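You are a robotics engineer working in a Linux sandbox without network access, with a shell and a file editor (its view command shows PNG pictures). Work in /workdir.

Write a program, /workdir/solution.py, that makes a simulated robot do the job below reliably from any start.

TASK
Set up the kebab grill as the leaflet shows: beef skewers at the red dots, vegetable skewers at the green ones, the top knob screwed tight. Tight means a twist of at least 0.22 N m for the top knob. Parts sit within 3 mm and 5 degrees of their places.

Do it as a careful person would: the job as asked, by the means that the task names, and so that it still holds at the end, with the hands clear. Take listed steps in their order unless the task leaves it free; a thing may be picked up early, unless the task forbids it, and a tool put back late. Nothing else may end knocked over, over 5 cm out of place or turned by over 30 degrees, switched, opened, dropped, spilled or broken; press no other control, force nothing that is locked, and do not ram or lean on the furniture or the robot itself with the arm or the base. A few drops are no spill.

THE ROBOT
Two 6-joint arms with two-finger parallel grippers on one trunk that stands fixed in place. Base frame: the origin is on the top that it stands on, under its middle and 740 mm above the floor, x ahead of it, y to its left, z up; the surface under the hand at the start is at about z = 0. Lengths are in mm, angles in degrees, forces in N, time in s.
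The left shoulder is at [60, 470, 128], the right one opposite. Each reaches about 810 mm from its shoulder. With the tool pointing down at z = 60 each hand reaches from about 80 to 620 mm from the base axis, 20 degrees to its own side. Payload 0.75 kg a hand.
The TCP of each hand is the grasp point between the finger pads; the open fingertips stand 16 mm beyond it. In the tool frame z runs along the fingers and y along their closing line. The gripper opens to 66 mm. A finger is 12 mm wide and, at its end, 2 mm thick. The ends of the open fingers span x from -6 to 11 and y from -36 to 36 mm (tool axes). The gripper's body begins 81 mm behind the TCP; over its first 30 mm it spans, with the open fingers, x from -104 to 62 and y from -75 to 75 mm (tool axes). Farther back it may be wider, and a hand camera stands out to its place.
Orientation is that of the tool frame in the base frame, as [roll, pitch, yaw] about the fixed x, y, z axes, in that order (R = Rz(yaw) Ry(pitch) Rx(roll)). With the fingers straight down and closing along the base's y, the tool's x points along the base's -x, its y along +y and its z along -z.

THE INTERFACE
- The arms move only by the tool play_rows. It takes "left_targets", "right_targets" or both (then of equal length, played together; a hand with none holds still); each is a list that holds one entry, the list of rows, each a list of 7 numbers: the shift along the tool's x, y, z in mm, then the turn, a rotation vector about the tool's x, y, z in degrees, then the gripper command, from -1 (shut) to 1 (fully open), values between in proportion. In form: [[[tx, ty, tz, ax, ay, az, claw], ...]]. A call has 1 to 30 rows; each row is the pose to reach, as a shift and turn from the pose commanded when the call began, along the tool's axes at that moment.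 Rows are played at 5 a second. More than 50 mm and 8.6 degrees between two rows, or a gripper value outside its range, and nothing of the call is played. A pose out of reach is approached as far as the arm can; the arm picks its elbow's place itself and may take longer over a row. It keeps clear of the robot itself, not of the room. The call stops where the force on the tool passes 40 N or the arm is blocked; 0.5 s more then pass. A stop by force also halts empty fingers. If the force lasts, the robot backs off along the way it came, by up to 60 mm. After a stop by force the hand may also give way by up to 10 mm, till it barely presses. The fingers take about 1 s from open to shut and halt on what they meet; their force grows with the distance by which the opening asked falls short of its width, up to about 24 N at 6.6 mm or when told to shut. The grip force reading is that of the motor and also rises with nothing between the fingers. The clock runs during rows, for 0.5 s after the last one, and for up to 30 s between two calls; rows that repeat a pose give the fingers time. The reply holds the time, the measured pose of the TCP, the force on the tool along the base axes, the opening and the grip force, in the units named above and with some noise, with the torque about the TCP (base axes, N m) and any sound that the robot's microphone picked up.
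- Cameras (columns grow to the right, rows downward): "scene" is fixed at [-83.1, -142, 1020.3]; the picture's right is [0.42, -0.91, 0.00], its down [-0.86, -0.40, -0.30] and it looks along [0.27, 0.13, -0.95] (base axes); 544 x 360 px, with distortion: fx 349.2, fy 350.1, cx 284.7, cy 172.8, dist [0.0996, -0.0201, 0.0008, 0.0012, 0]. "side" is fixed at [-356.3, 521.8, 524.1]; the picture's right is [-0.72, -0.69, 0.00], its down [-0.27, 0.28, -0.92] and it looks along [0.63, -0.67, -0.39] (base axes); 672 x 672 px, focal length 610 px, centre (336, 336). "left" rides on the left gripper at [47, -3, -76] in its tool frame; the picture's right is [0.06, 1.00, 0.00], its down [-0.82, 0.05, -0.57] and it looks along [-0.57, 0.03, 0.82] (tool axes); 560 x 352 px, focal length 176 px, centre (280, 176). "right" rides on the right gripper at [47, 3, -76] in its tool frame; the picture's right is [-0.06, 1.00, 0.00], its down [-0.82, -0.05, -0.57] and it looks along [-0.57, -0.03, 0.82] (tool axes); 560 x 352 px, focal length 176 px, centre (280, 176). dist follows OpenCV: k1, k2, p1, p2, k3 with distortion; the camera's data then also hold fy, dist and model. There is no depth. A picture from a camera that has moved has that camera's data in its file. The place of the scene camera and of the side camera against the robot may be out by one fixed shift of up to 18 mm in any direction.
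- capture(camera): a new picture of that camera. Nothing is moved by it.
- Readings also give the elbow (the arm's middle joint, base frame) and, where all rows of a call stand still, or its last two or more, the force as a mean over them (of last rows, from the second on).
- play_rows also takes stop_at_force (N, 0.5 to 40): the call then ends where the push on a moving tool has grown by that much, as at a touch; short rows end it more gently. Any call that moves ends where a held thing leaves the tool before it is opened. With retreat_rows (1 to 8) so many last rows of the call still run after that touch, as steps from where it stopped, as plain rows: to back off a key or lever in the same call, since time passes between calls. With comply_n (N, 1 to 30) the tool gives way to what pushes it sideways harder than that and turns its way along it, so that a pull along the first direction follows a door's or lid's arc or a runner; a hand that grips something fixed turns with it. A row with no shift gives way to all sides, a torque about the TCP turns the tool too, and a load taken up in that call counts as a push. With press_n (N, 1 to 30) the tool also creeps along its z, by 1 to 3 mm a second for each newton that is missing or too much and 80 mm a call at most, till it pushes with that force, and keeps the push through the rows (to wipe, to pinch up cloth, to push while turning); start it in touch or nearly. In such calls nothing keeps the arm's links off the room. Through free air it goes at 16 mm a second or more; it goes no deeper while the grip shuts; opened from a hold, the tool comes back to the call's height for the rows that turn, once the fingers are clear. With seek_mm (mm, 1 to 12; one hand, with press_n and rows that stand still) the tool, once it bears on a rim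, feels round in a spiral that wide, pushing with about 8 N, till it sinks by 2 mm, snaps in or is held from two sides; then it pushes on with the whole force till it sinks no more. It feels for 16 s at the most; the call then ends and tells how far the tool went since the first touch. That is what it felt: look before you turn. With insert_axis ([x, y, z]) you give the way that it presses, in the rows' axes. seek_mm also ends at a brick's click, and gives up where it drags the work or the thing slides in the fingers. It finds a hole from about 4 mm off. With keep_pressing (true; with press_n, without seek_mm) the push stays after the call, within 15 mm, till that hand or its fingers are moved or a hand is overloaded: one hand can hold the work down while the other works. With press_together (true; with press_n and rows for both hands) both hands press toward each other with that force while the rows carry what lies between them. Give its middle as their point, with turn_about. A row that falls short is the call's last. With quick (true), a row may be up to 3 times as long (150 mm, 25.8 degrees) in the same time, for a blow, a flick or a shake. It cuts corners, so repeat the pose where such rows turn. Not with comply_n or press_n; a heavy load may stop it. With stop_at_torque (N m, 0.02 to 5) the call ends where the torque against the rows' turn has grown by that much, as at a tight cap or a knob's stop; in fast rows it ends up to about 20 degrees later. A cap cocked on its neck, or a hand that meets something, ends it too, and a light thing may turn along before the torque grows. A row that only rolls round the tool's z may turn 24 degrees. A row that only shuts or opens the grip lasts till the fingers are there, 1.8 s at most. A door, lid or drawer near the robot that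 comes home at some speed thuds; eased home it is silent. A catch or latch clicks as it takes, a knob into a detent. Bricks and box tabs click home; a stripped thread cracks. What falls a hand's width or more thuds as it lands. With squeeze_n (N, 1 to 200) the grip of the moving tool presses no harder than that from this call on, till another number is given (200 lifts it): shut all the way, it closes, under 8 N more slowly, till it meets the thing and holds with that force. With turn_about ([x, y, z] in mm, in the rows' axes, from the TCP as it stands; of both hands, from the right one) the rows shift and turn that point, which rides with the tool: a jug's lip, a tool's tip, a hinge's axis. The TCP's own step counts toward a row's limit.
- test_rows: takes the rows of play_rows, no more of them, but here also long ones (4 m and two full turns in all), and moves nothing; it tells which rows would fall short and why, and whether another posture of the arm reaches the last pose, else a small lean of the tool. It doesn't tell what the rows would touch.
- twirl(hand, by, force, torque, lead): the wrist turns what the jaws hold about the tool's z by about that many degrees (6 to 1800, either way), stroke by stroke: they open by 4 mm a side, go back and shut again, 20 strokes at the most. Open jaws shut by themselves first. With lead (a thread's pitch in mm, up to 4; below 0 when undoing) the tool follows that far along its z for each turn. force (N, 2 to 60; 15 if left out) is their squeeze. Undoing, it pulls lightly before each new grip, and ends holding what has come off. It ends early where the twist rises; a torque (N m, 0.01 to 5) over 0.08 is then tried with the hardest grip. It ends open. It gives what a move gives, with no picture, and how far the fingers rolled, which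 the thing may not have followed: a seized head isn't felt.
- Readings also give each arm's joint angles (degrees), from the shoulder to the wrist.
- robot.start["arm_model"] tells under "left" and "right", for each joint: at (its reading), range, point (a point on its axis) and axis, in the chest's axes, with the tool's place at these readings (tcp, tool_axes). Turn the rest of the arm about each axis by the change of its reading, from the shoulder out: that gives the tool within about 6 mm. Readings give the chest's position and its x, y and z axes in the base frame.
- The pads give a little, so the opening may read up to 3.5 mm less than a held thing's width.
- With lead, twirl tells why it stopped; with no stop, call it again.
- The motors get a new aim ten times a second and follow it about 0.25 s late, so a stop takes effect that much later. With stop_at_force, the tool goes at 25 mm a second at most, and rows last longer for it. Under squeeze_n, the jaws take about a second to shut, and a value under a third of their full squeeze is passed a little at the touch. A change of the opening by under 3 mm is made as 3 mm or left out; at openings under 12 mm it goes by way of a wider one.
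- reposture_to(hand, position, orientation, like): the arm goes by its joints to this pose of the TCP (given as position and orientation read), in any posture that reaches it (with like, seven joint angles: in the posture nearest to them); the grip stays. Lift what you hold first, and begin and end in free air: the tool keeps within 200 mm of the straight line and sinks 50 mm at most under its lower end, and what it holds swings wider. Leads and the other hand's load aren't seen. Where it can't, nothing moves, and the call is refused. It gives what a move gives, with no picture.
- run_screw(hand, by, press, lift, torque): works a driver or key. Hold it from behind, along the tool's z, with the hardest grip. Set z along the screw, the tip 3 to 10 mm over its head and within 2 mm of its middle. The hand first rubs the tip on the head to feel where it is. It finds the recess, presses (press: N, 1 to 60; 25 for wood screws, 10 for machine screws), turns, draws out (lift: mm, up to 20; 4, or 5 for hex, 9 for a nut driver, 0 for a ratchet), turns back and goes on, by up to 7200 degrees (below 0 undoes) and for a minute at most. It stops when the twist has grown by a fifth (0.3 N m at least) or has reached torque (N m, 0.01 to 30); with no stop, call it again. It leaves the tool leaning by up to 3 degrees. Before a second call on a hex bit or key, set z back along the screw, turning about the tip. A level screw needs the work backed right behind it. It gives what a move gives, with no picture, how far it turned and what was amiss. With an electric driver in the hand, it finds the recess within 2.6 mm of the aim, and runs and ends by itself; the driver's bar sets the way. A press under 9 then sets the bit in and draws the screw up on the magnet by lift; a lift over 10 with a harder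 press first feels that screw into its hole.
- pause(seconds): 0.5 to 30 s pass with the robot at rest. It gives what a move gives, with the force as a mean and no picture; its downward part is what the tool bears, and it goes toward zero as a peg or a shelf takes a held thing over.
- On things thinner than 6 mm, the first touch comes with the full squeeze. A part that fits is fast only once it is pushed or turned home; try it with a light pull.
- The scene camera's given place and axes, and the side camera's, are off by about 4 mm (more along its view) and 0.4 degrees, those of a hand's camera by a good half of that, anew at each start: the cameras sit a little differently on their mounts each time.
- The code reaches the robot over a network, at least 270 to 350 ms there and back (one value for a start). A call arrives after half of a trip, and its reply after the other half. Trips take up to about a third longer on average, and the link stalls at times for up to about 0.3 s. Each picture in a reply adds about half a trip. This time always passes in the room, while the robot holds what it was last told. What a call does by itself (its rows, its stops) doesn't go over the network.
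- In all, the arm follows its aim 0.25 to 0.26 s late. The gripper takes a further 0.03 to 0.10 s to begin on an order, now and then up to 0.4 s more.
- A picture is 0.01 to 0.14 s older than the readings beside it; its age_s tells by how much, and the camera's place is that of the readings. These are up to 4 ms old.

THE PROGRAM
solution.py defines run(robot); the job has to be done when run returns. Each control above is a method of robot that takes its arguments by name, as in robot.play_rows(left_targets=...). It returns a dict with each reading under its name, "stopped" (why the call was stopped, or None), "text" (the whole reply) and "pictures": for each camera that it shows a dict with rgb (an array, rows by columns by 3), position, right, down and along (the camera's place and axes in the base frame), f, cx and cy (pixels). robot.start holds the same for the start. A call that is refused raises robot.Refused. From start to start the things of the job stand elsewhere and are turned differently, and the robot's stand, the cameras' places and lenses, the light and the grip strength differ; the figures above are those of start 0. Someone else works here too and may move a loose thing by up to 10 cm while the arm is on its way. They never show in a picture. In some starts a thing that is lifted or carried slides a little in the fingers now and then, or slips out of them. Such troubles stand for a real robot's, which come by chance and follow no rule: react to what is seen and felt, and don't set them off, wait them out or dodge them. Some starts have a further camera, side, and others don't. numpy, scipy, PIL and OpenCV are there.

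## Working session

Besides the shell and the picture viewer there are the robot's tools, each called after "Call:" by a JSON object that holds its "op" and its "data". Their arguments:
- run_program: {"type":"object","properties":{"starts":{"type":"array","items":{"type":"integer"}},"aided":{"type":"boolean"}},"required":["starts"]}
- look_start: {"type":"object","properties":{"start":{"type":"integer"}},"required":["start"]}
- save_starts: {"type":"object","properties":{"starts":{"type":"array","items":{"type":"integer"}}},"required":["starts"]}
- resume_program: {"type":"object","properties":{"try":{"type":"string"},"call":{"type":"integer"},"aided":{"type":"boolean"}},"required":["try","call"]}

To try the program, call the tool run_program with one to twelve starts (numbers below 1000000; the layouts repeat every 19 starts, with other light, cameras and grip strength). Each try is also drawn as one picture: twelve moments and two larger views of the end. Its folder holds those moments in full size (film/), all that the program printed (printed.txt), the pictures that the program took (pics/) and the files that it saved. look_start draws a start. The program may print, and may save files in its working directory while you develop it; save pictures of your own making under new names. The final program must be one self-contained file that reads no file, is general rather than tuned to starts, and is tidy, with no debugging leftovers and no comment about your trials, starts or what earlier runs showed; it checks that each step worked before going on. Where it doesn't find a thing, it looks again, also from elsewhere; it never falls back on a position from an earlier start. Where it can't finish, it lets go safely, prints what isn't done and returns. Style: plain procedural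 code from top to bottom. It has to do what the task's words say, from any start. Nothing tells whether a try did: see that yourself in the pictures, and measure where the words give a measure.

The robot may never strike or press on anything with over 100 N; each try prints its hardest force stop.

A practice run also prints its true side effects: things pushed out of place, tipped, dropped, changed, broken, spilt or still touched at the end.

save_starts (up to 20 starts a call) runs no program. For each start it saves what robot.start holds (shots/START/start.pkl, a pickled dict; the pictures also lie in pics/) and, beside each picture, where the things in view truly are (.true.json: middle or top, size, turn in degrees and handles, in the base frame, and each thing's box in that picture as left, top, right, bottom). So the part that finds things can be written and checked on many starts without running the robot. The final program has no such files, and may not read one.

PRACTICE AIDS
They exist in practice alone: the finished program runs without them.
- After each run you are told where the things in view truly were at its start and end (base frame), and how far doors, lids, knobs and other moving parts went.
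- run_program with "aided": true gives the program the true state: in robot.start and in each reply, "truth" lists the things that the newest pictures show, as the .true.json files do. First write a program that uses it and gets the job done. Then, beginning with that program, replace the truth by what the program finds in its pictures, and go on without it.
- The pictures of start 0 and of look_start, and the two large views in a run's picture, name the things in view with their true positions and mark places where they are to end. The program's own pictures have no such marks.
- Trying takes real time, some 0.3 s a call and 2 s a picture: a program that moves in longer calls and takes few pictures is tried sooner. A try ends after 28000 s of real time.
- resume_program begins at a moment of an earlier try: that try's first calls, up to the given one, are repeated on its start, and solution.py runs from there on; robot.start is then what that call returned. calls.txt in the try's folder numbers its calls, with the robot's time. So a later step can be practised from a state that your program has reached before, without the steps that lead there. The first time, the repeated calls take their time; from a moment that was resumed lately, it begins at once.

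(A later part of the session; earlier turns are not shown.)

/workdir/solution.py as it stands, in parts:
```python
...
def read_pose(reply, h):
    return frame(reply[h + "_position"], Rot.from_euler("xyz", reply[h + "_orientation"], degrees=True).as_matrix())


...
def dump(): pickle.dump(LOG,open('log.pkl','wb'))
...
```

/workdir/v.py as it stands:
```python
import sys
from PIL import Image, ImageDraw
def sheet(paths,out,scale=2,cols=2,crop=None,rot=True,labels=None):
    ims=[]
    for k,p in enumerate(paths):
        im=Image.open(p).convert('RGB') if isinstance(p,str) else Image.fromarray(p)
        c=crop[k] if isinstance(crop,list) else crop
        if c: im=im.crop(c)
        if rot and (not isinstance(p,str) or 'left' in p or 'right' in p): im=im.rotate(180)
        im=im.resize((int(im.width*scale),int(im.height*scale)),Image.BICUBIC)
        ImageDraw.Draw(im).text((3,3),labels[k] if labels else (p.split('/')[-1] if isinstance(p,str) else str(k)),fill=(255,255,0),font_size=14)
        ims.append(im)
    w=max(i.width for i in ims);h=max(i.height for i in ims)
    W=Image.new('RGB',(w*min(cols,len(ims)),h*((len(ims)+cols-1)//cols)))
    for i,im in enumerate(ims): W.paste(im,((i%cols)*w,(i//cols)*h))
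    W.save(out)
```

View /workdir/view/a.png

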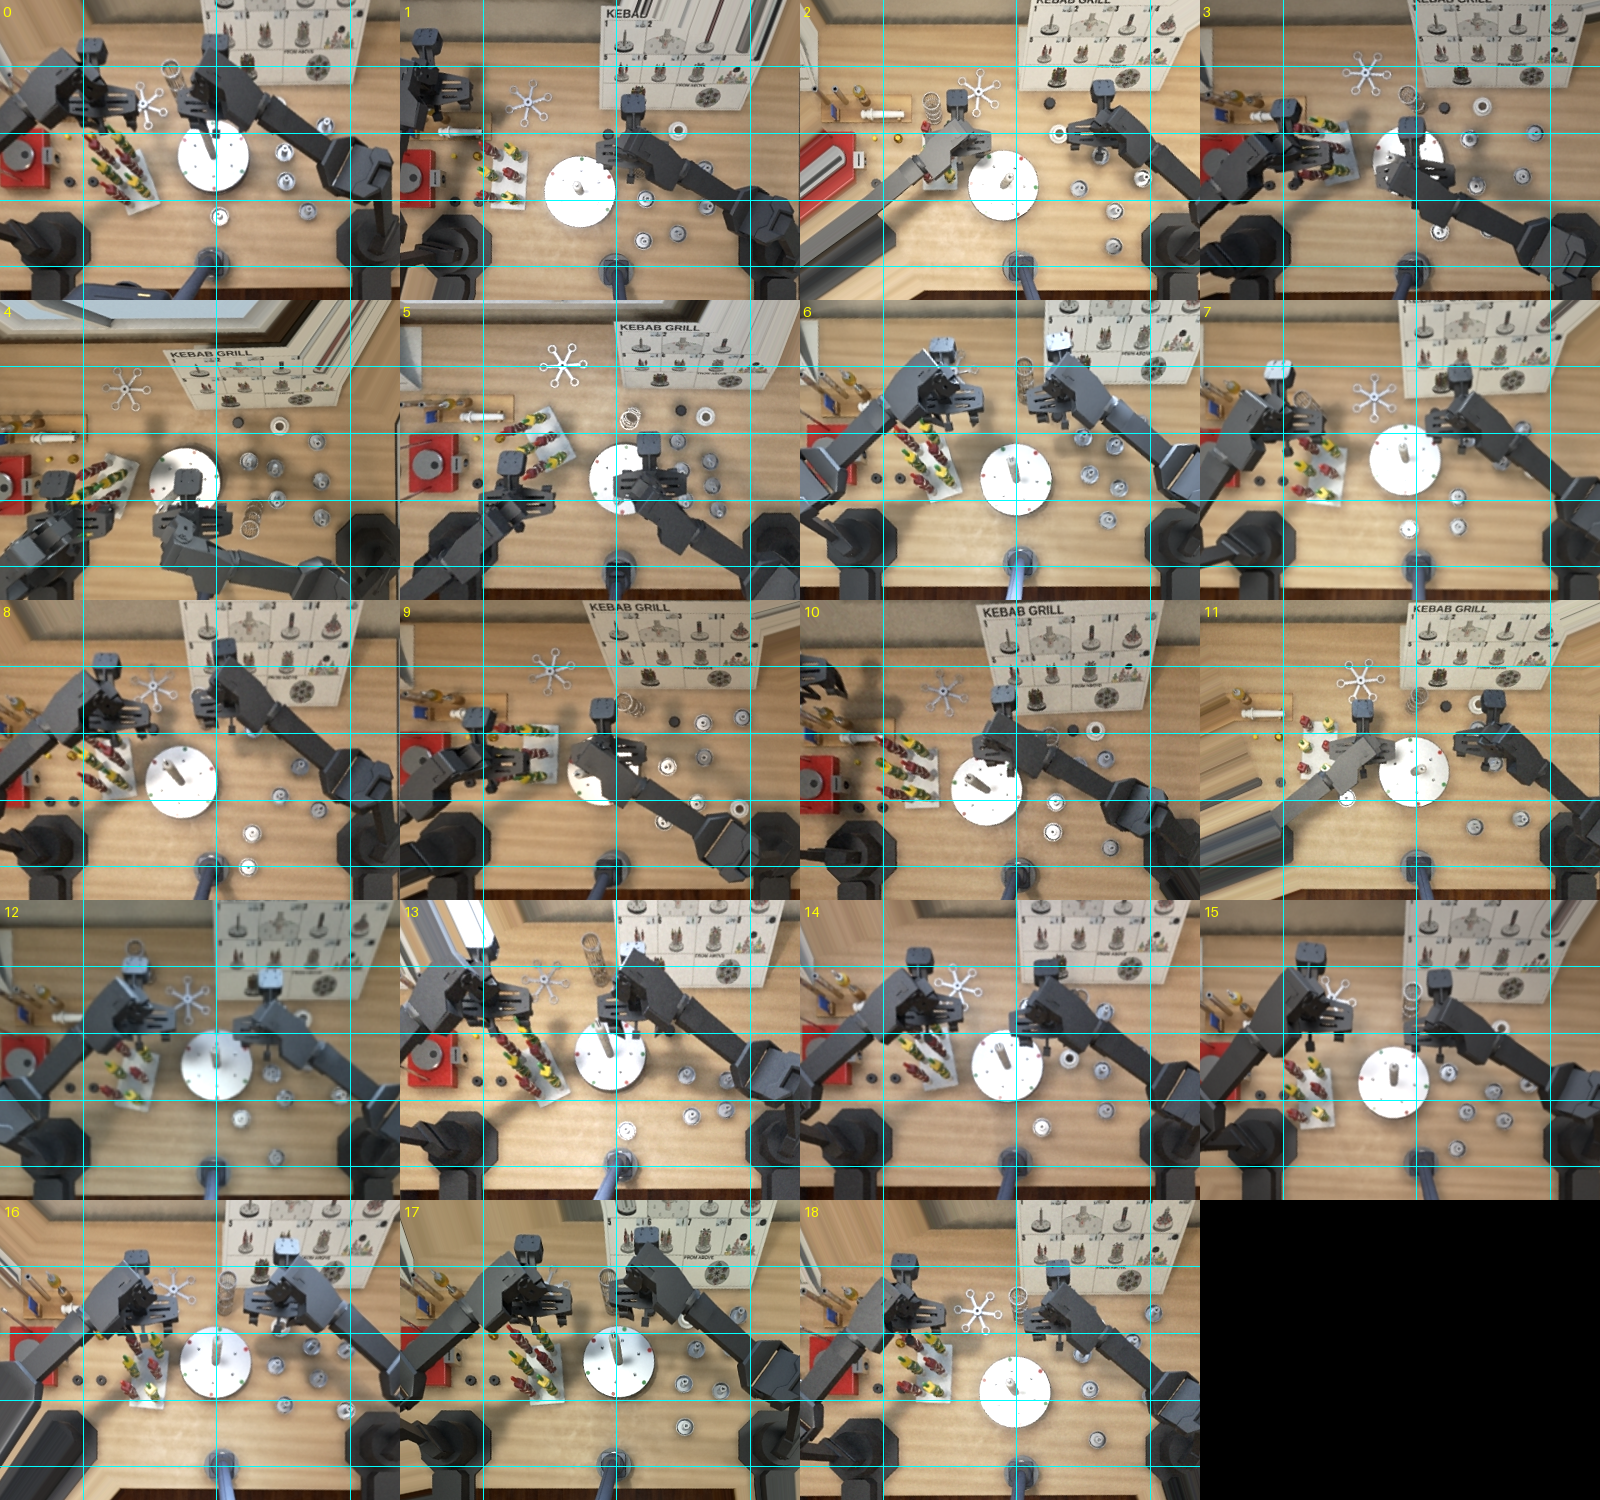

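```bash
cd /workdir
cat > t6.py <<'EOF'
import sys; sys.path.insert(0,'src')
from vis0 import *
import pickle
from v import sheet
st=pickle.load(open('shots/6/start.pkl','rb'))
st2=pickle.load(open('shots/16/start.pkl','rb'))
a=st['pictures']['scene']['rgb']; 
sheet(['shots/6/pics/000_scene.png','shots/6/pics/000_side.png','shots/4/pics/000_side.png','shots/4/pics/000_scene.png'],'view/a.png',1.2,2,rot=False)
EOF
python3 t6.py
```

```text
(no output)
```

View /workdir/view/a.png

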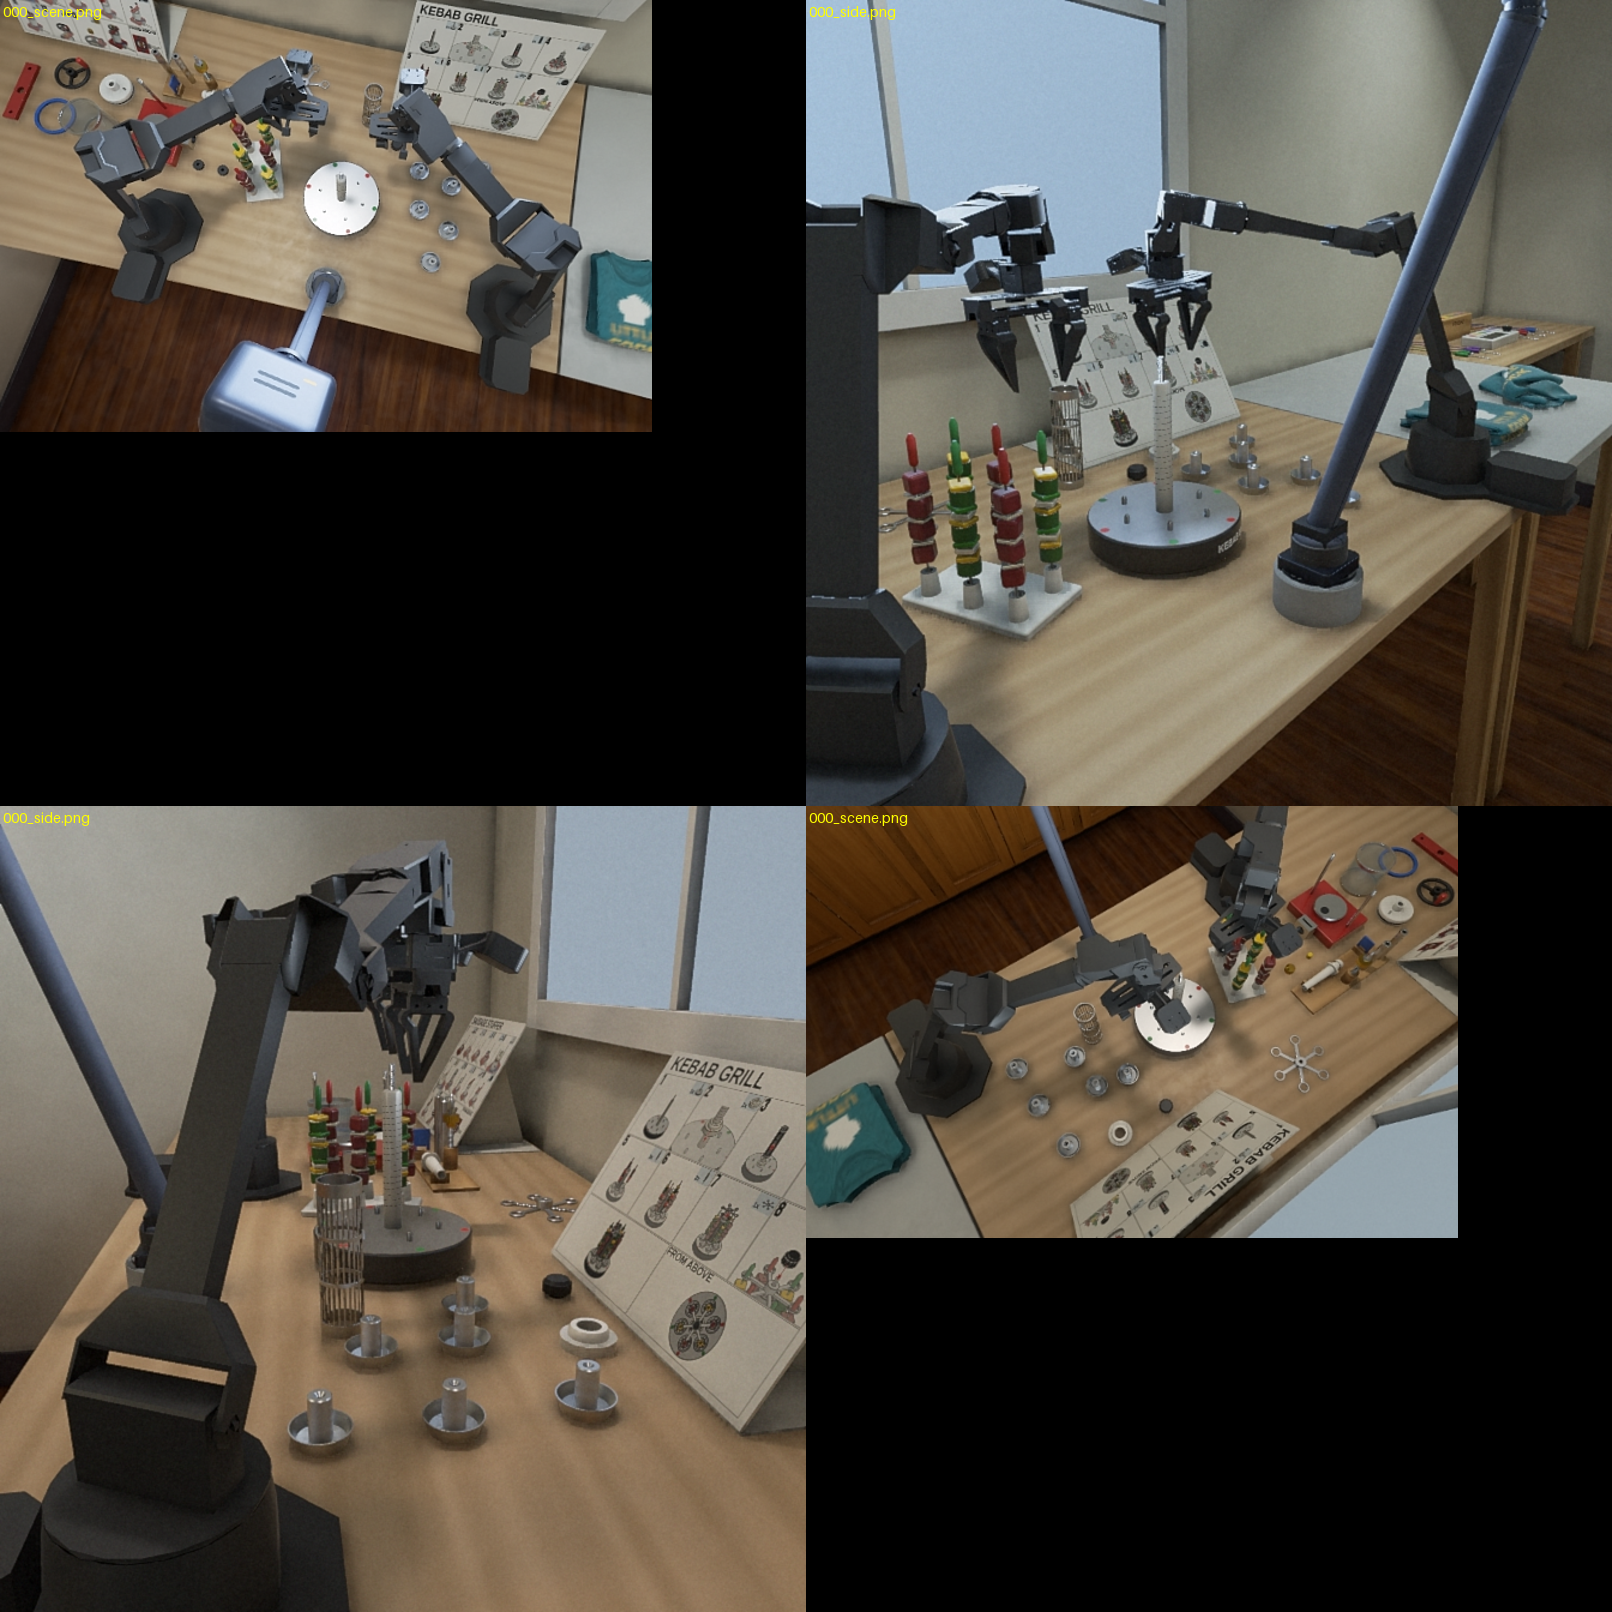

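```bash
cd /workdir; cat > src/a_kin.py <<'EOF'
import numpy as np
import cv2
from scipy import ndimage
from scipy.optimize import least_squares
from scipy.spatial.transform import Rotation

# ---------------------------------------------------------------- geometry and kinematics

HANDS = ("left", "right")
OTHER = {"left": "right", "right": "left"}
SHOULDER = {"left": np.array([60.0, 470.0, 128.0]), "right": np.array([60.0, -470.0, 128.0])}
UPPER, BEND, FORE, TOOL = 305.85, np.radians(11.227), 300.0, 199.7
JOINT_LOW = np.radians([-165, -85, 27, -165, 14, -168.0])
JOINT_HIGH = np.radians([165, 66, 160, 165, 116, 168.0])
UP = np.array([0.0, 0.0, 1.0])
rad, deg, norm = np.radians, np.degrees, np.linalg.norm


def turn(axis, a):
    """Rotations by the angles a about coordinate axis 0, 1 or 2."""
    a = np.asarray(a, float)
    i, j = (axis + 1) % 3, (axis + 2) % 3
    R = np.zeros(a.shape + (3, 3))
    R[..., axis, axis] = 1
    R[..., i, i] = R[..., j, j] = np.cos(a)
    R[..., j, i] = np.sin(a)
    R[..., i, j] = -np.sin(a)
    return R


def frame(p=(0, 0, 0), R=np.eye(3)):
    p = np.asarray(p, float)
    T = np.zeros(np.broadcast_shapes(p.shape[:-1], R.shape[:-2]) + (4, 4))
    T[..., :3, :3], T[..., :3, 3], T[..., 3, 3] = R, p, 1
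    return T


def inv(T):
    return np.linalg.inv(T)


def apply(T, P):
    return np.asarray(P, float) @ np.swapaxes(T[..., :3, :3], -1, -2) + (T[:3, 3] if T.ndim == 2 else T[:, None, :3, 3])


def rotvec(R):
    return Rotation.from_matrix(R).as_rotvec()


def nudge(x):
    """Frame from a shift and a rotation vector."""
    return frame(x[:3], cv2.Rodrigues(np.array(x[3:6], float))[0])


def wrap(a, period=2 * np.pi):
    return (a + period / 2) % period - period / 2


def unit(v):
    return v / np.maximum(norm(v, axis=-1, keepdims=True), 1e-9)


def polar(r, a, z=0.0):
    return np.stack(np.broadcast_arrays(r * np.cos(a), r * np.sin(a), z), -1).astype(float)


def bearing(v):
    return np.arctan2(v[..., 1], v[..., 0])


def chain(h, q):
    """Elbow and wrist places and the rotations of upper arm, forearm, wrist and tool."""
    q = np.asarray(q, float)
    R1 = turn(2, q[..., 0]) @ turn(1, q[..., 1])
    R2 = R1 @ turn(1, q[..., 2]) @ turn(2, q[..., 3])
    R3 = R2 @ turn(1, q[..., 4])
    elbow = SHOULDER[h] + UPPER * (R1 @ np.array([np.sin(BEND), 0, np.cos(BEND)]))
    return elbow, elbow + FORE * R2[..., 2], R1, R2, R3, R3 @ turn(2, q[..., 5])


def fk(h, q):
    _, wrist, _, _, _, R = chain(h, q)
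    return frame(wrist + TOOL * R[..., 2], R)


def ik(h, T):
    """Elbow-up joint angles for tool poses; out of reach the elbow comes out straight."""
    w = T[..., :3, 3] - TOOL * T[..., :3, 2] - SHOULDER[h]
    c = np.clip(((w * w).sum(-1) - UPPER ** 2 - FORE ** 2) / (2 * UPPER * FORE), -1, 1)
    e = np.arccos(c)
    s = np.arctan2(np.hypot(w[..., 0], w[..., 1]), w[..., 2]) - np.arctan2(FORE * np.sin(e), UPPER + FORE * c)
    M = np.swapaxes(turn(2, bearing(w)) @ turn(1, s + e), -1, -2) @ T[..., :3, :3]
    return np.stack([bearing(w), s - BEND, e + BEND, np.arctan2(M[..., 1, 2], M[..., 0, 2]),
                     np.arccos(np.clip(M[..., 2, 2], -1, 1)), np.arctan2(M[..., 2, 1], -M[..., 2, 0])], -1)


def jacobian(h, q, point=None):
    elbow, wrist, R1, R2, R3, R = chain(h, q)
    point = wrist + TOOL * R[:, 2] if point is None else point
    axes = np.array([UP, R1[:, 1], R1[:, 1], R2[:, 2], R2[:, 1], R3[:, 2]])
    at = np.array([SHOULDER[h], SHOULDER[h], elbow, wrist, wrist, wrist])
    return np.vstack([np.cross(axes, point - at).T, axes.T])


def tool_axes(azimuth, tilt, roll=0.0):
    """Tool pointing down with its tip swung toward the azimuth; at roll 0 its camera hangs underneath."""
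    return turn(2, azimuth) @ turn(1, np.pi - np.asarray(tilt)) @ turn(2, roll)


def read_pose(reply, h):
    return frame(reply[h + "_position"], Rotation.from_euler("xyz", reply[h + "_orientation"], degrees=True).as_matrix())


EOF
cat > src/b_plan.py <<'EOF'
# ---------------------------------------------------------------- clearance and path planning

arms = {h: {} for h in HANDS}
posts = {}      # name -> upright cylinders as rows of x, y, radius, foot, top
slabs = {}      # name -> (frame, half sizes) of a box
dice = np.random.default_rng(0)

BODY = np.array([[x, y, -86, 16] for x in (-10, 10) for y in np.linspace(-61, 61, 8)]
                + [[53, 0, -82, 11], [35, 0, -86, 6], [24, 0, -97, 9], [-14, 0, -117, 30], [-26, 0, -96, 16],
                   [0, 0, -160, 42], [0, 0, -200, 42], [-55, 0, -124, 16]]
                + [[x, y, z, 19] for x, z in ((-80, -122), (-96, -113)) for y in (-10, 10)], float)
LEVERS = np.array([500, 500, 400, 150, 220, 100.0])


def hand_balls(opening):
    """Balls (x, y, z, radius) that fill the fingers and the gripper, in the tool frame."""
    rows = []
    for z in (15, 11, 6, 0, -8, -17, -28, -40, -50, -64):
        grow = min(16 - z, 62) * 24 / 62
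        r = 1 + grow / 2
        wide = max((6 + grow if z > -60 else 22) - r, 0)
        rows += [[x, s * (opening / 2 + r), z, r] for x in (-wide, 0, wide) for s in (-1, 1)]
    return np.vstack([rows, BODY])


def arm_balls(h, q, balls):
    """Centres and radii of the balls of the hand and the two links, for rows of joint angles."""
    elbow, wrist, _, _, _, R = chain(h, q)
    hand = apply(frame(wrist + TOOL * R[..., 2], R), balls[:, :3])
    t = np.linspace(0, 1, 8)[None, :-1, None]
    fore = elbow[:, None] + t * (wrist - elbow)[:, None]
    upper = elbow[:, None] + t[:, 1:6] * (SHOULDER[h] - elbow)[:, None]
    return np.concatenate([hand, fore, upper], 1), np.r_[balls[:, 3], 55, 48, 32, 30, 30, 38, 42, np.full(5, 48)]


def gap_to_posts(C, radii, rows):
    dr = np.hypot(C[..., 0, None] - rows[:, 0], C[..., 1, None] - rows[:, 1]) - rows[:, 2]
    dz = np.maximum(rows[:, 3] - C[..., 2, None], C[..., 2, None] - rows[:, 4])
    d = np.hypot(np.maximum(dr, 0), np.maximum(dz, 0)) + np.minimum(np.maximum(dr, dz), 0)
    return (d.min(-1) - radii).min(-1)


def clearance(h, q, balls=None, skip=(), floor=0.0):
    """Least gap between the arm with its load and all else, for rows of joint angles; -99 outside the joints' ranges."""
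    q = np.atleast_2d(q)
    gap = np.full(len(q), -99.0)
    ok = ((q >= JOINT_LOW) & (q <= JOINT_HIGH)).all(1)
    if not ok.any():
        return gap
    if balls is None:
        balls = np.vstack([hand_balls(arms[h]["opening"]), arms[h]["load"]])
    C, radii = arm_balls(h, q[ok], balls)
    C = C.astype(np.float32)
    n = len(balls)
    least = (C[..., 2] - radii).min(1) - floor
    rows = np.array([r for name, group in posts.items() if name not in skip for r in group], np.float32)
    least = np.minimum(least, gap_to_posts(C, radii, rows))
    least = np.minimum(least, gap_to_posts(C[:, :n], radii[:n], np.array(
        [[*SHOULDER[h][:2], 108, 0, 20], [*SHOULDER[h][:2], 70, 0, 175]], np.float32)))
    for name, (T, half) in slabs.items():
        if name not in skip:
            d = np.abs((C - T[:3, 3].astype(np.float32)) @ T[:3, :3].astype(np.float32)) - half
            least = np.minimum(least, (norm(np.maximum(d, 0), axis=-1) + np.minimum(d.max(-1), 0) - radii).min(1))
    big = np.flatnonzero(radii[:n] > 8)
    own = norm(C[:, big, None] - C[:, None, [n + 1, n + 2, n + 3, n + 4, n + 7, n + 8, n + 9, n + 10]], axis=-1)
    least = np.minimum(least, (own - radii[big, None] - 36).min((1, 2)) + 8)
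    mate = OTHER[h]
    if mate not in skip:
        D, sizes = arm_balls(mate, arms[mate]["q"][None], np.vstack([hand_balls(arms[mate]["opening"]), arms[mate]["load"]]))
        D, sizes = D[0, sizes > 4].astype(np.float32), sizes[sizes > 4]
        square = (C * C).sum(-1)[..., None] + (D * D).sum(-1) - 2 * C @ D.T
        least = np.minimum(least, ((np.sqrt(np.maximum(square, 0)) - sizes).min(-1) - radii).min(1) - 15)
    gap[ok] = least
    return gap


def find_path(h, start, goal, joints_of, weights, low, high, margin=20.0):
    """Joint angles along a clear path between two configurations, or None."""
    ends = np.array([start, goal])
    slack = np.minimum(clearance(h, joints_of(ends)), margin) - 1.5

    def between(a, b, step=12.0):
        return np.linspace(a, b, int(norm((b - a) * weights) / step) + 2)

    def clear(a, b):
        c = between(a, b)
        q = joints_of(c)
        if np.abs(np.diff(q, axis=0)).max() > 0.5:
            return False
        need = np.minimum((slack + 0.15 * norm((c[:, None] - ends) * weights, axis=-1)).min(1), margin)
        return all((clearance(h, q[k::4]) >= need[k::4]).all() for k in (2, 0, 1, 3) if k < len(q))

    route = [start, goal] if clear(start, goal) else None
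    trees = [[(start, -1)], [(goal, -1)]]
    for n in range(0 if route else 500):
        tree, mate = trees[n % 2], trees[1 - n % 2]
        aim = dice.uniform(low, high)
        if n % 3:
            aim = np.clip(ends[0] + dice.uniform() * (ends[1] - ends[0]) + dice.normal(0, 130, len(aim)) / weights, low, high)
        i = int(np.argmin([norm((c - aim) * weights) for c, _ in tree]))
        aim = tree[i][0] + (aim - tree[i][0]) * min(1, dice.uniform(50, 220) / norm((aim - tree[i][0]) * weights))
        if not clear(tree[i][0], aim):
            continue
        tree.append((aim, i))
        j = int(np.argmin([norm((c - aim) * weights) for c, _ in mate]))
        if clear(aim, mate[j][0]):
            halves = []
            for t, k in ((tree, len(tree) - 1), (mate, j)):
                halves.append([])
                while k >= 0:
                    halves[-1].append(t[k][0])
                    k = t[k][1]
            route = halves[n % 2][::-1] + halves[1 - n % 2]
            break
    if route is None:
        return None
    for _ in range(30 if len(route) > 2 else 0):
        i, j = sorted(dice.choice(len(route) - 1, 2, replace=False))
        a = route[i] + dice.uniform() * (route[i + 1] - route[i])
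        b = route[j] + dice.uniform() * (route[j + 1] - route[j])
        if clear(a, b):
            route = route[:i + 1] + [a, b] + route[j + 1:]
    return joints_of(np.vstack([start] + [between(a, b, 5.0)[1:] for a, b in zip(route, route[1:])]))


def free_path(h, q, margin=20.0):
    return find_path(h, arms[h]["q"], q, lambda c: c, LEVERS, JOINT_LOW, JOINT_HIGH, margin)


def level_path(h, T, margin=20.0):
    """A path on which the tool turns about the vertical alone, so that its load stays upright."""
    now = fk(h, arms[h]["q"])
    spin = T[:3, :3] @ now[:3, :3].T
    angle = np.arctan2(spin[1, 0] - spin[0, 1], spin[0, 0] + spin[1, 1])
    lean = rotvec(turn(2, -angle) @ spin)
    for total in (angle, angle - np.sign(angle) * 2 * np.pi):
        start, goal = np.r_[now[:3, 3], 0, 0], np.r_[T[:3, 3], total, 1]

        def joints_of(c):
            return ik(h, frame(c[:, :3], turn(2, c[:, 3]) @ Rotation.from_rotvec(c[:, 4:] * lean).as_matrix() @ now[:3, :3]))

        low = np.r_[np.minimum(start, goal)[:3] - [200, 200, 20], min(total, 0) - 1, 0]
        high = np.r_[np.maximum(start, goal)[:3] + [200, 200, 220], max(total, 0) + 1, 1]
        path = find_path(h, start, goal, joints_of, np.array([1, 1, 1, 170, 1 + 200 * norm(lean)]), low, high, margin)
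        if path is not None:
            return path
    return None


EOF
cat > src/x_cal.py <<'EOF'
import pickle, time
LOG=[]
def call(n,**k):
    out=getattr(bot['robot'],n)(**k)
    if 'clock' in out: bot['reply']=out
    LOG.append((n,{a:b for a,b in k.items() if 'targets' not in a},out,{h:dict(cmd=arms[h]['cmd'].copy()) for h in HANDS}))
    return out
bot={}
SAG=rad([0,.75,.7,0,.15,0])
def play(h,qs,g=1):
    Ts=fk(h,qs)
    rows=[]
    for T in Ts:
        D=inv(arms[h]['cmd'])@T
        rows.append([float(x) for x in list(D[:3,3])+list(deg(rotvec(D[:3,:3])))+[g]])
    arms[h]['cmd']=Ts[-1]
    return call('play_rows',**{h+'_targets':[rows]})
def follow(h,path):
    T=fk(h,path); d=np.maximum.reduce([norm(np.diff(T[:,:3,3],axis=0),axis=1)/35,deg(norm(rotvec(np.swapaxes(T[:-1,:3,:3],1,2)@T[1:,:3,:3]),axis=1))/6.5,deg(np.abs(np.diff(path,axis=0)).max(1))/8])
    s=np.r_[0,np.cumsum(d+1e-9)]; k=int(np.ceil(s[-1]/24))
    for i in range(k):
        L=s[-1]/k; n=int(np.ceil(L))+2
        w=np.minimum(1,(np.minimum(np.arange(n),np.arange(n)[::-1])+1)/3); t=i*L+np.cumsum(w)/w.sum()*L
        r=play(h,np.stack([np.interp(t,s,path[:,j]) for j in range(6)],1)-SAG)
    arms[h]['q']=path[-1]
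    e=deg(ik(h,read_pose(r,h))-path[-1])
    if np.abs(e).max()>1.5 or r['stopped']: print('odd',h,e.round(1),r['stopped'],[l for l in r['text'].split('\n') if not l.startswith(('left_','right_','chest'))])
def run(robot):
    try: main(robot)
    finally: pickle.dump(LOG,open('log.pkl','wb'))
def main(robot):
    bot['robot']=robot; r=robot.start; t0=time.time(); c0=time.process_time()
    LOG.append(('start',{},r,None))
    for h in HANDS: arms[h].update(q=ik(h,read_pose(r,h)),opening=66,load=np.zeros((0,4)),cmd=read_pose(r,h))
    for i,t in enumerate(r['truth']):
        x,y,_=t['centre']
        if 'base' in t['name']: B=np.array([x,y,46.]); posts['base']=[[x,y,103,0,60],[x,y,12,0,254]]
        else: posts[i]=[[x,y,max(t['size'][:2])/2+3,0,t['foot_top_z'][1]]]
    posts['mast']=[[0,0,55,0,110],[-20,0,45,0,250]]
    slabs['leaflet']=(frame([455,-170,0],turn(1,rad(28)))@frame([100,0,160]),np.array([100,230,170]))
    slabs['wall']=(frame([800,0,0]),np.array([180,2000,2000]))
    slabs['kit']=(frame([450,750,0]),np.array([250,300,220]))
    for h in HANDS:
        T=read_pose(r,h); T[2,3]+=30; T[:3,:3]=turn(2,bearing(T[:3,3]-SHOULDER[h]))@turn(1,rad(-10))@turn(2,-bearing(T[:3,3]-SHOULDER[h]))@T[:3,:3]
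        arms[h]['cmd']=T; arms[h]['q']=ik(h,T)
        call('reposture_to',hand=h,position=T[:3,3].tolist(),orientation=Rotation.from_matrix(T[:3,:3]).as_euler('xyz',degrees=True).tolist())
    park={h:rad([s*10,-45,105,0,95,0]) for h,s in(('left',1),('right',-1))}
    for h in HANDS: follow(h,free_path(h,park[h]))
    call('capture',camera='scene')
    for h in HANDS:
        p=r['pictures'][h]; X=inv(read_pose(r,h))@frame(p['position'],np.array([p['right'],p['down'],p['along']]).T)
        qs=[]
        while len(qs)<22:
            eye=B+polar(dice.uniform(60,230),dice.uniform(-np.pi,np.pi),dice.uniform(110,330))
            a=unit(B+[0,0,30]-eye); u=unit(np.cross(a,dice.normal(size=3)))
            C=frame(eye,np.array([u,np.cross(a,u),a]).T@turn(0,rad(-16)))
            q=ik(h,C@inv(X))
            if clearance(h,q)[0]>35: qs.append(q)
        while qs:
            q=qs.pop(int(np.argmin([norm((x-arms[h]['q'])*LEVERS) for x in qs])))
            path=free_path(h,q,28)
            if path is None: print('no path'); continue
            follow(h,path); call('capture',camera=h)
        follow(h,free_path(h,park[h],28))
    print('real',time.time()-t0,'cpu',time.process_time()-c0)
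EOF
cat src/a_kin.py src/b_plan.py src/x_cal.py > solution.py
cat > fake.py <<'EOF'
import pickle, json, numpy as np, sys
import solution as S
from scipy.spatial.transform import Rotation
class R:
    class Refused(Exception): pass
    def __init__(s,n):
        s.start=pickle.load(open(f'shots/{n}/start.pkl','rb')); T={}
        for c in ['scene','side','left','right']:
            for t in json.load(open(f'shots/{n}/pics/000_{c}.true.json'))['things']: T[(t['name'],tuple(t['centre']))]=t
        s.start['truth']=list(T.values()); s.T={h:S.read_pose(s.start,h) for h in S.HANDS}; s.t=0
    def rep(s):
        o={'clock':s.t,'stopped':None,'text':''}
        for h in S.HANDS: o[h+'_position']=s.T[h][:3,3]; o[h+'_orientation']=Rotation.from_matrix(s.T[h][:3,:3]).as_euler('xyz',degrees=True)
        return o
    def reposture_to(s,hand,position,orientation): s.T[hand]=S.frame(position,Rotation.from_euler('xyz',orientation,degrees=True).as_matrix()); return s.rep()
    def capture(s,camera): return {}
    def play_rows(s,**k):
        for h in S.HANDS:
            if h+'_targets' in k:
                rows=np.array(k[h+'_targets'][0]); assert len(rows)<=30; s.t+=len(rows)*.2+.9
                Ts=[np.eye(4)]+[S.nudge(np.r_[r[:3],np.radians(r[3:6])]) for r in rows]
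                for a,b in zip(Ts,Ts[1:]):
                    D=S.inv(a)@b; assert S.norm(D[:3,3])<50 and S.deg(S.norm(S.rotvec(D[:3,:3])))<8.6
                s.T[h]=s.T[h]@Ts[-1]
        return s.rep()
r=R(int(sys.argv[1])); S.main(r); print(r.t)
EOF
for s in 1 4 6; do python3 fake.py $s; done
```

```text
real 2.025805711746216 cpu 2.0254794990000002
185.6
real 1.2070972919464111 cpu 1.2067659739999999
169.10000000000002
real 2.156224012374878 cpu 2.137074939
199.99999999999997
```

Call:
{"op": "run_program", "data": {"starts": [1,4,6], "aided": true}}

```text
start 1: the program ran to its end; ended at 213 s after 99 calls; force stops 0; side effects: none; picture: runs/004_start1/film.png
truly, at the start (base frame, mm): kebab grill base middle [229.0, 104.0, 127.0], turned -93.0 degrees; heater collar middle [413.0, -183.0, 10.0], turned -82.0 degrees; heater guard middle [293.0, -71.0, 82.0], turned -75.0 degrees; drip cup middle [211.0, -90.0, 21.0], turned -132.0 degrees; beef skewer middle [208.0, 348.0, 107.0], turned -93.0 degrees; drip cup middle [88.0, -83.0, 21.0], turned 6.0 degrees; vegetable skewer middle [205.0, 286.0, 107.0], turned -93.0 degrees; drip cup middle [109.0, -185.0, 21.0], turned -110.0 degrees; beef skewer middle [267.0, 283.0, 107.0], turned -93.0 degrees; drip cup middle [190.0, -270.0, 21.0], turned -146.0 degrees; vegetable skewer middle [270.0, 345.0, 107.0], turned -93.0 degrees; drip cup middle [299.0, -152.0, 21.0], turned 64.0 degrees; beef skewer middle [332.0, 342.0, 107.0], turned -93.0 degrees; drip cup middle [300.0, -263.0, 21.0], turned -70.0 degrees; vegetable skewer middle [328.0, 280.0, 107.0], turned -93.0 degrees; top star middle [495.0, 260.0, 8.0], turned 78.0 degrees
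truly, at the end (base frame, mm): kebab grill base middle [229.0, 104.0, 127.0], turned -93.0 degrees; heater collar middle [413.0, -183.0, 10.0], turned -82.0 degrees; heater guard middle [293.0, -71.0, 82.0], turned -75.0 degrees; drip cup middle [211.0, -90.0, 21.0], turned -132.0 degrees; beef skewer middle [208.0, 348.0, 107.0], turned -93.0 degrees; drip cup middle [88.0, -83.0, 21.0], turned 6.0 degrees; vegetable skewer middle [205.0, 286.0, 107.0], turned -93.0 degrees; drip cup middle [109.0, -185.0, 21.0], turned -110.0 degrees; beef skewer middle [267.0, 283.0, 107.0], turned -93.0 degrees; drip cup middle [190.0, -270.0, 21.0], turned -146.0 degrees; vegetable skewer middle [270.0, 345.0, 107.0], turned -93.0 degrees; drip cup middle [299.0, -152.0, 21.0], turned 64.0 degrees; beef skewer middle [332.0, 342.0, 107.0], turned -93.0 degrees; drip cup middle [300.0, -263.0, 21.0], turned -70.0 degrees; vegetable skewer middle [328.0, 280.0, 107.0], turned -93.0 degrees; top star middle [495.0, 260.0, 8.0], turned 78.0 degrees
odd right [ 2.  -0.5 -0.8 -0.6  0.3  1.7] None ['clock: 213.1', "right joints allow a turn about the tool's z of: [170.0, -170.0]"]
real 259.89666295051575 cpu 2.998589236

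start 4: the program ran to its end; ended at 192 s after 98 calls; force stops 0; side effects: none; picture: runs/004_start4/film.png
truly, at the start (base frame, mm): kebab grill base middle [270.0, 69.0, 127.0], turned -168.0 degrees; heater collar middle [428.0, -203.0, 10.0], turned -94.0 degrees; heater guard middle [188.0, -128.0, 82.0], turned -88.0 degrees; drip cup middle [211.0, -194.0, 21.0], turned 173.0 degrees; beef skewer middle [207.0, 339.0, 107.0], turned -109.0 degrees; drip cup middle [324.0, -112.0, 21.0], turned -78.0 degrees; vegetable skewer middle [187.0, 280.0, 107.0], turned -109.0 degrees; drip cup middle [381.0, -314.0, 21.0], turned 174.0 degrees; beef skewer middle [246.0, 260.0, 107.0], turned -109.0 degrees; drip cup middle [263.0, -325.0, 21.0], turned 105.0 degrees; vegetable skewer middle [266.0, 319.0, 107.0], turned -109.0 degrees; drip cup middle [155.0, -325.0, 21.0], turned 77.0 degrees; beef skewer middle [325.0, 299.0, 107.0], turned -109.0 degrees; drip cup middle [304.0, -189.0, 21.0], turned -83.0 degrees; vegetable skewer middle [305.0, 240.0, 107.0], turned -109.0 degrees; top star middle [541.0, 252.0, 8.0], turned -63.0 degrees
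truly, at the end (base frame, mm): kebab grill base middle [270.0, 69.0, 127.0], turned -168.0 degrees; heater collar middle [428.0, -203.0, 10.0], turned -94.0 degrees; heater guard middle [188.0, -128.0, 82.0], turned -88.0 degrees; drip cup middle [211.0, -194.0, 21.0], turned 173.0 degrees; beef skewer middle [207.0, 339.0, 107.0], turned -109.0 degrees; drip cup middle [324.0, -112.0, 21.0], turned -78.0 degrees; vegetable skewer middle [187.0, 280.0, 107.0], turned -109.0 degrees; drip cup middle [381.0, -314.0, 21.0], turned 174.0 degrees; beef skewer middle [246.0, 260.0, 107.0], turned -109.0 degrees; drip cup middle [263.0, -325.0, 21.0], turned 105.0 degrees; vegetable skewer middle [266.0, 319.0, 107.0], turned -109.0 degrees; drip cup middle [155.0, -325.0, 21.0], turned 77.0 degrees; beef skewer middle [325.0, 299.0, 107.0], turned -109.0 degrees; drip cup middle [304.0, -189.0, 21.0], turned -83.0 degrees; vegetable skewer middle [305.0, 240.0, 107.0], turned -109.0 degrees; top star middle [541.0, 252.0, 8.0], turned -63.0 degrees
real 235.0807638168335 cpu 2.419489154

start 6: the program ran to its end; ended at 227 s after 101 calls; force stops 0; side effects: none; picture: runs/004_start6/film.png
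truly, at the start (base frame, mm): kebab grill base middle [238.0, 12.0, 127.0], turned -67.0 degrees; heater collar middle [480.0, -215.0, 10.0], turned -90.0 degrees; heater guard middle [493.0, -15.0, 82.0], turned 40.0 degrees; drip cup middle [126.0, -256.0, 21.0], turned -46.0 degrees; beef skewer middle [210.0, 255.0, 107.0], turned -71.0 degrees; drip cup middle [409.0, -351.0, 21.0], turned 89.0 degrees; vegetable skewer middle [230.0, 197.0, 107.0], turned -71.0 degrees; drip cup middle [260.0, -203.0, 21.0], turned -116.0 degrees; beef skewer middle [289.0, 217.0, 107.0], turned -71.0 degrees; drip cup middle [219.0, -289.0, 21.0], turned 5.0 degrees; vegetable skewer middle [268.0, 276.0, 107.0], turned -71.0 degrees; drip cup middle [369.0, -183.0, 21.0], turned -116.0 degrees; beef skewer middle [327.0, 296.0, 107.0], turned -71.0 degrees; drip cup middle [344.0, -276.0, 21.0], turned 7.0 degrees; vegetable skewer middle [347.0, 238.0, 107.0], turned -71.0 degrees; top star middle [563.0, 196.0, 8.0], turned 11.0 degrees
truly, at the end (base frame, mm): kebab grill base middle [238.0, 12.0, 127.0], turned -67.0 degrees; heater collar middle [480.0, -215.0, 10.0], turned -90.0 degrees; heater guard middle [493.0, -15.0, 82.0], turned 40.0 degrees; drip cup middle [126.0, -256.0, 21.0], turned -46.0 degrees; beef skewer middle [210.0, 255.0, 107.0], turned -71.0 degrees; drip cup middle [409.0, -351.0, 21.0], turned 89.0 degrees; vegetable skewer middle [230.0, 197.0, 107.0], turned -71.0 degrees; drip cup middle [260.0, -203.0, 21.0], turned -116.0 degrees; beef skewer middle [289.0, 217.0, 107.0], turned -71.0 degrees; drip cup middle [219.0, -289.0, 21.0], turned 5.0 degrees; vegetable skewer middle [268.0, 276.0, 107.0], turned -71.0 degrees; drip cup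 middle [369.0, -183.0, 21.0], turned -116.0 degrees; beef skewer middle [327.0, 296.0, 107.0], turned -71.0 degrees; drip cup middle [344.0, -276.0, 21.0], turned 7.0 degrees; vegetable skewer middle [347.0, 238.0, 107.0], turned -71.0 degrees; top star middle [563.0, 196.0, 8.0], turned 11.0 degrees
real 271.68412137031555 cpu 2.891271378
```

```bash
cd /workdir; ls runs
```

```text
002_start0
003_start0
004_start1
004_start4
004_start6
```

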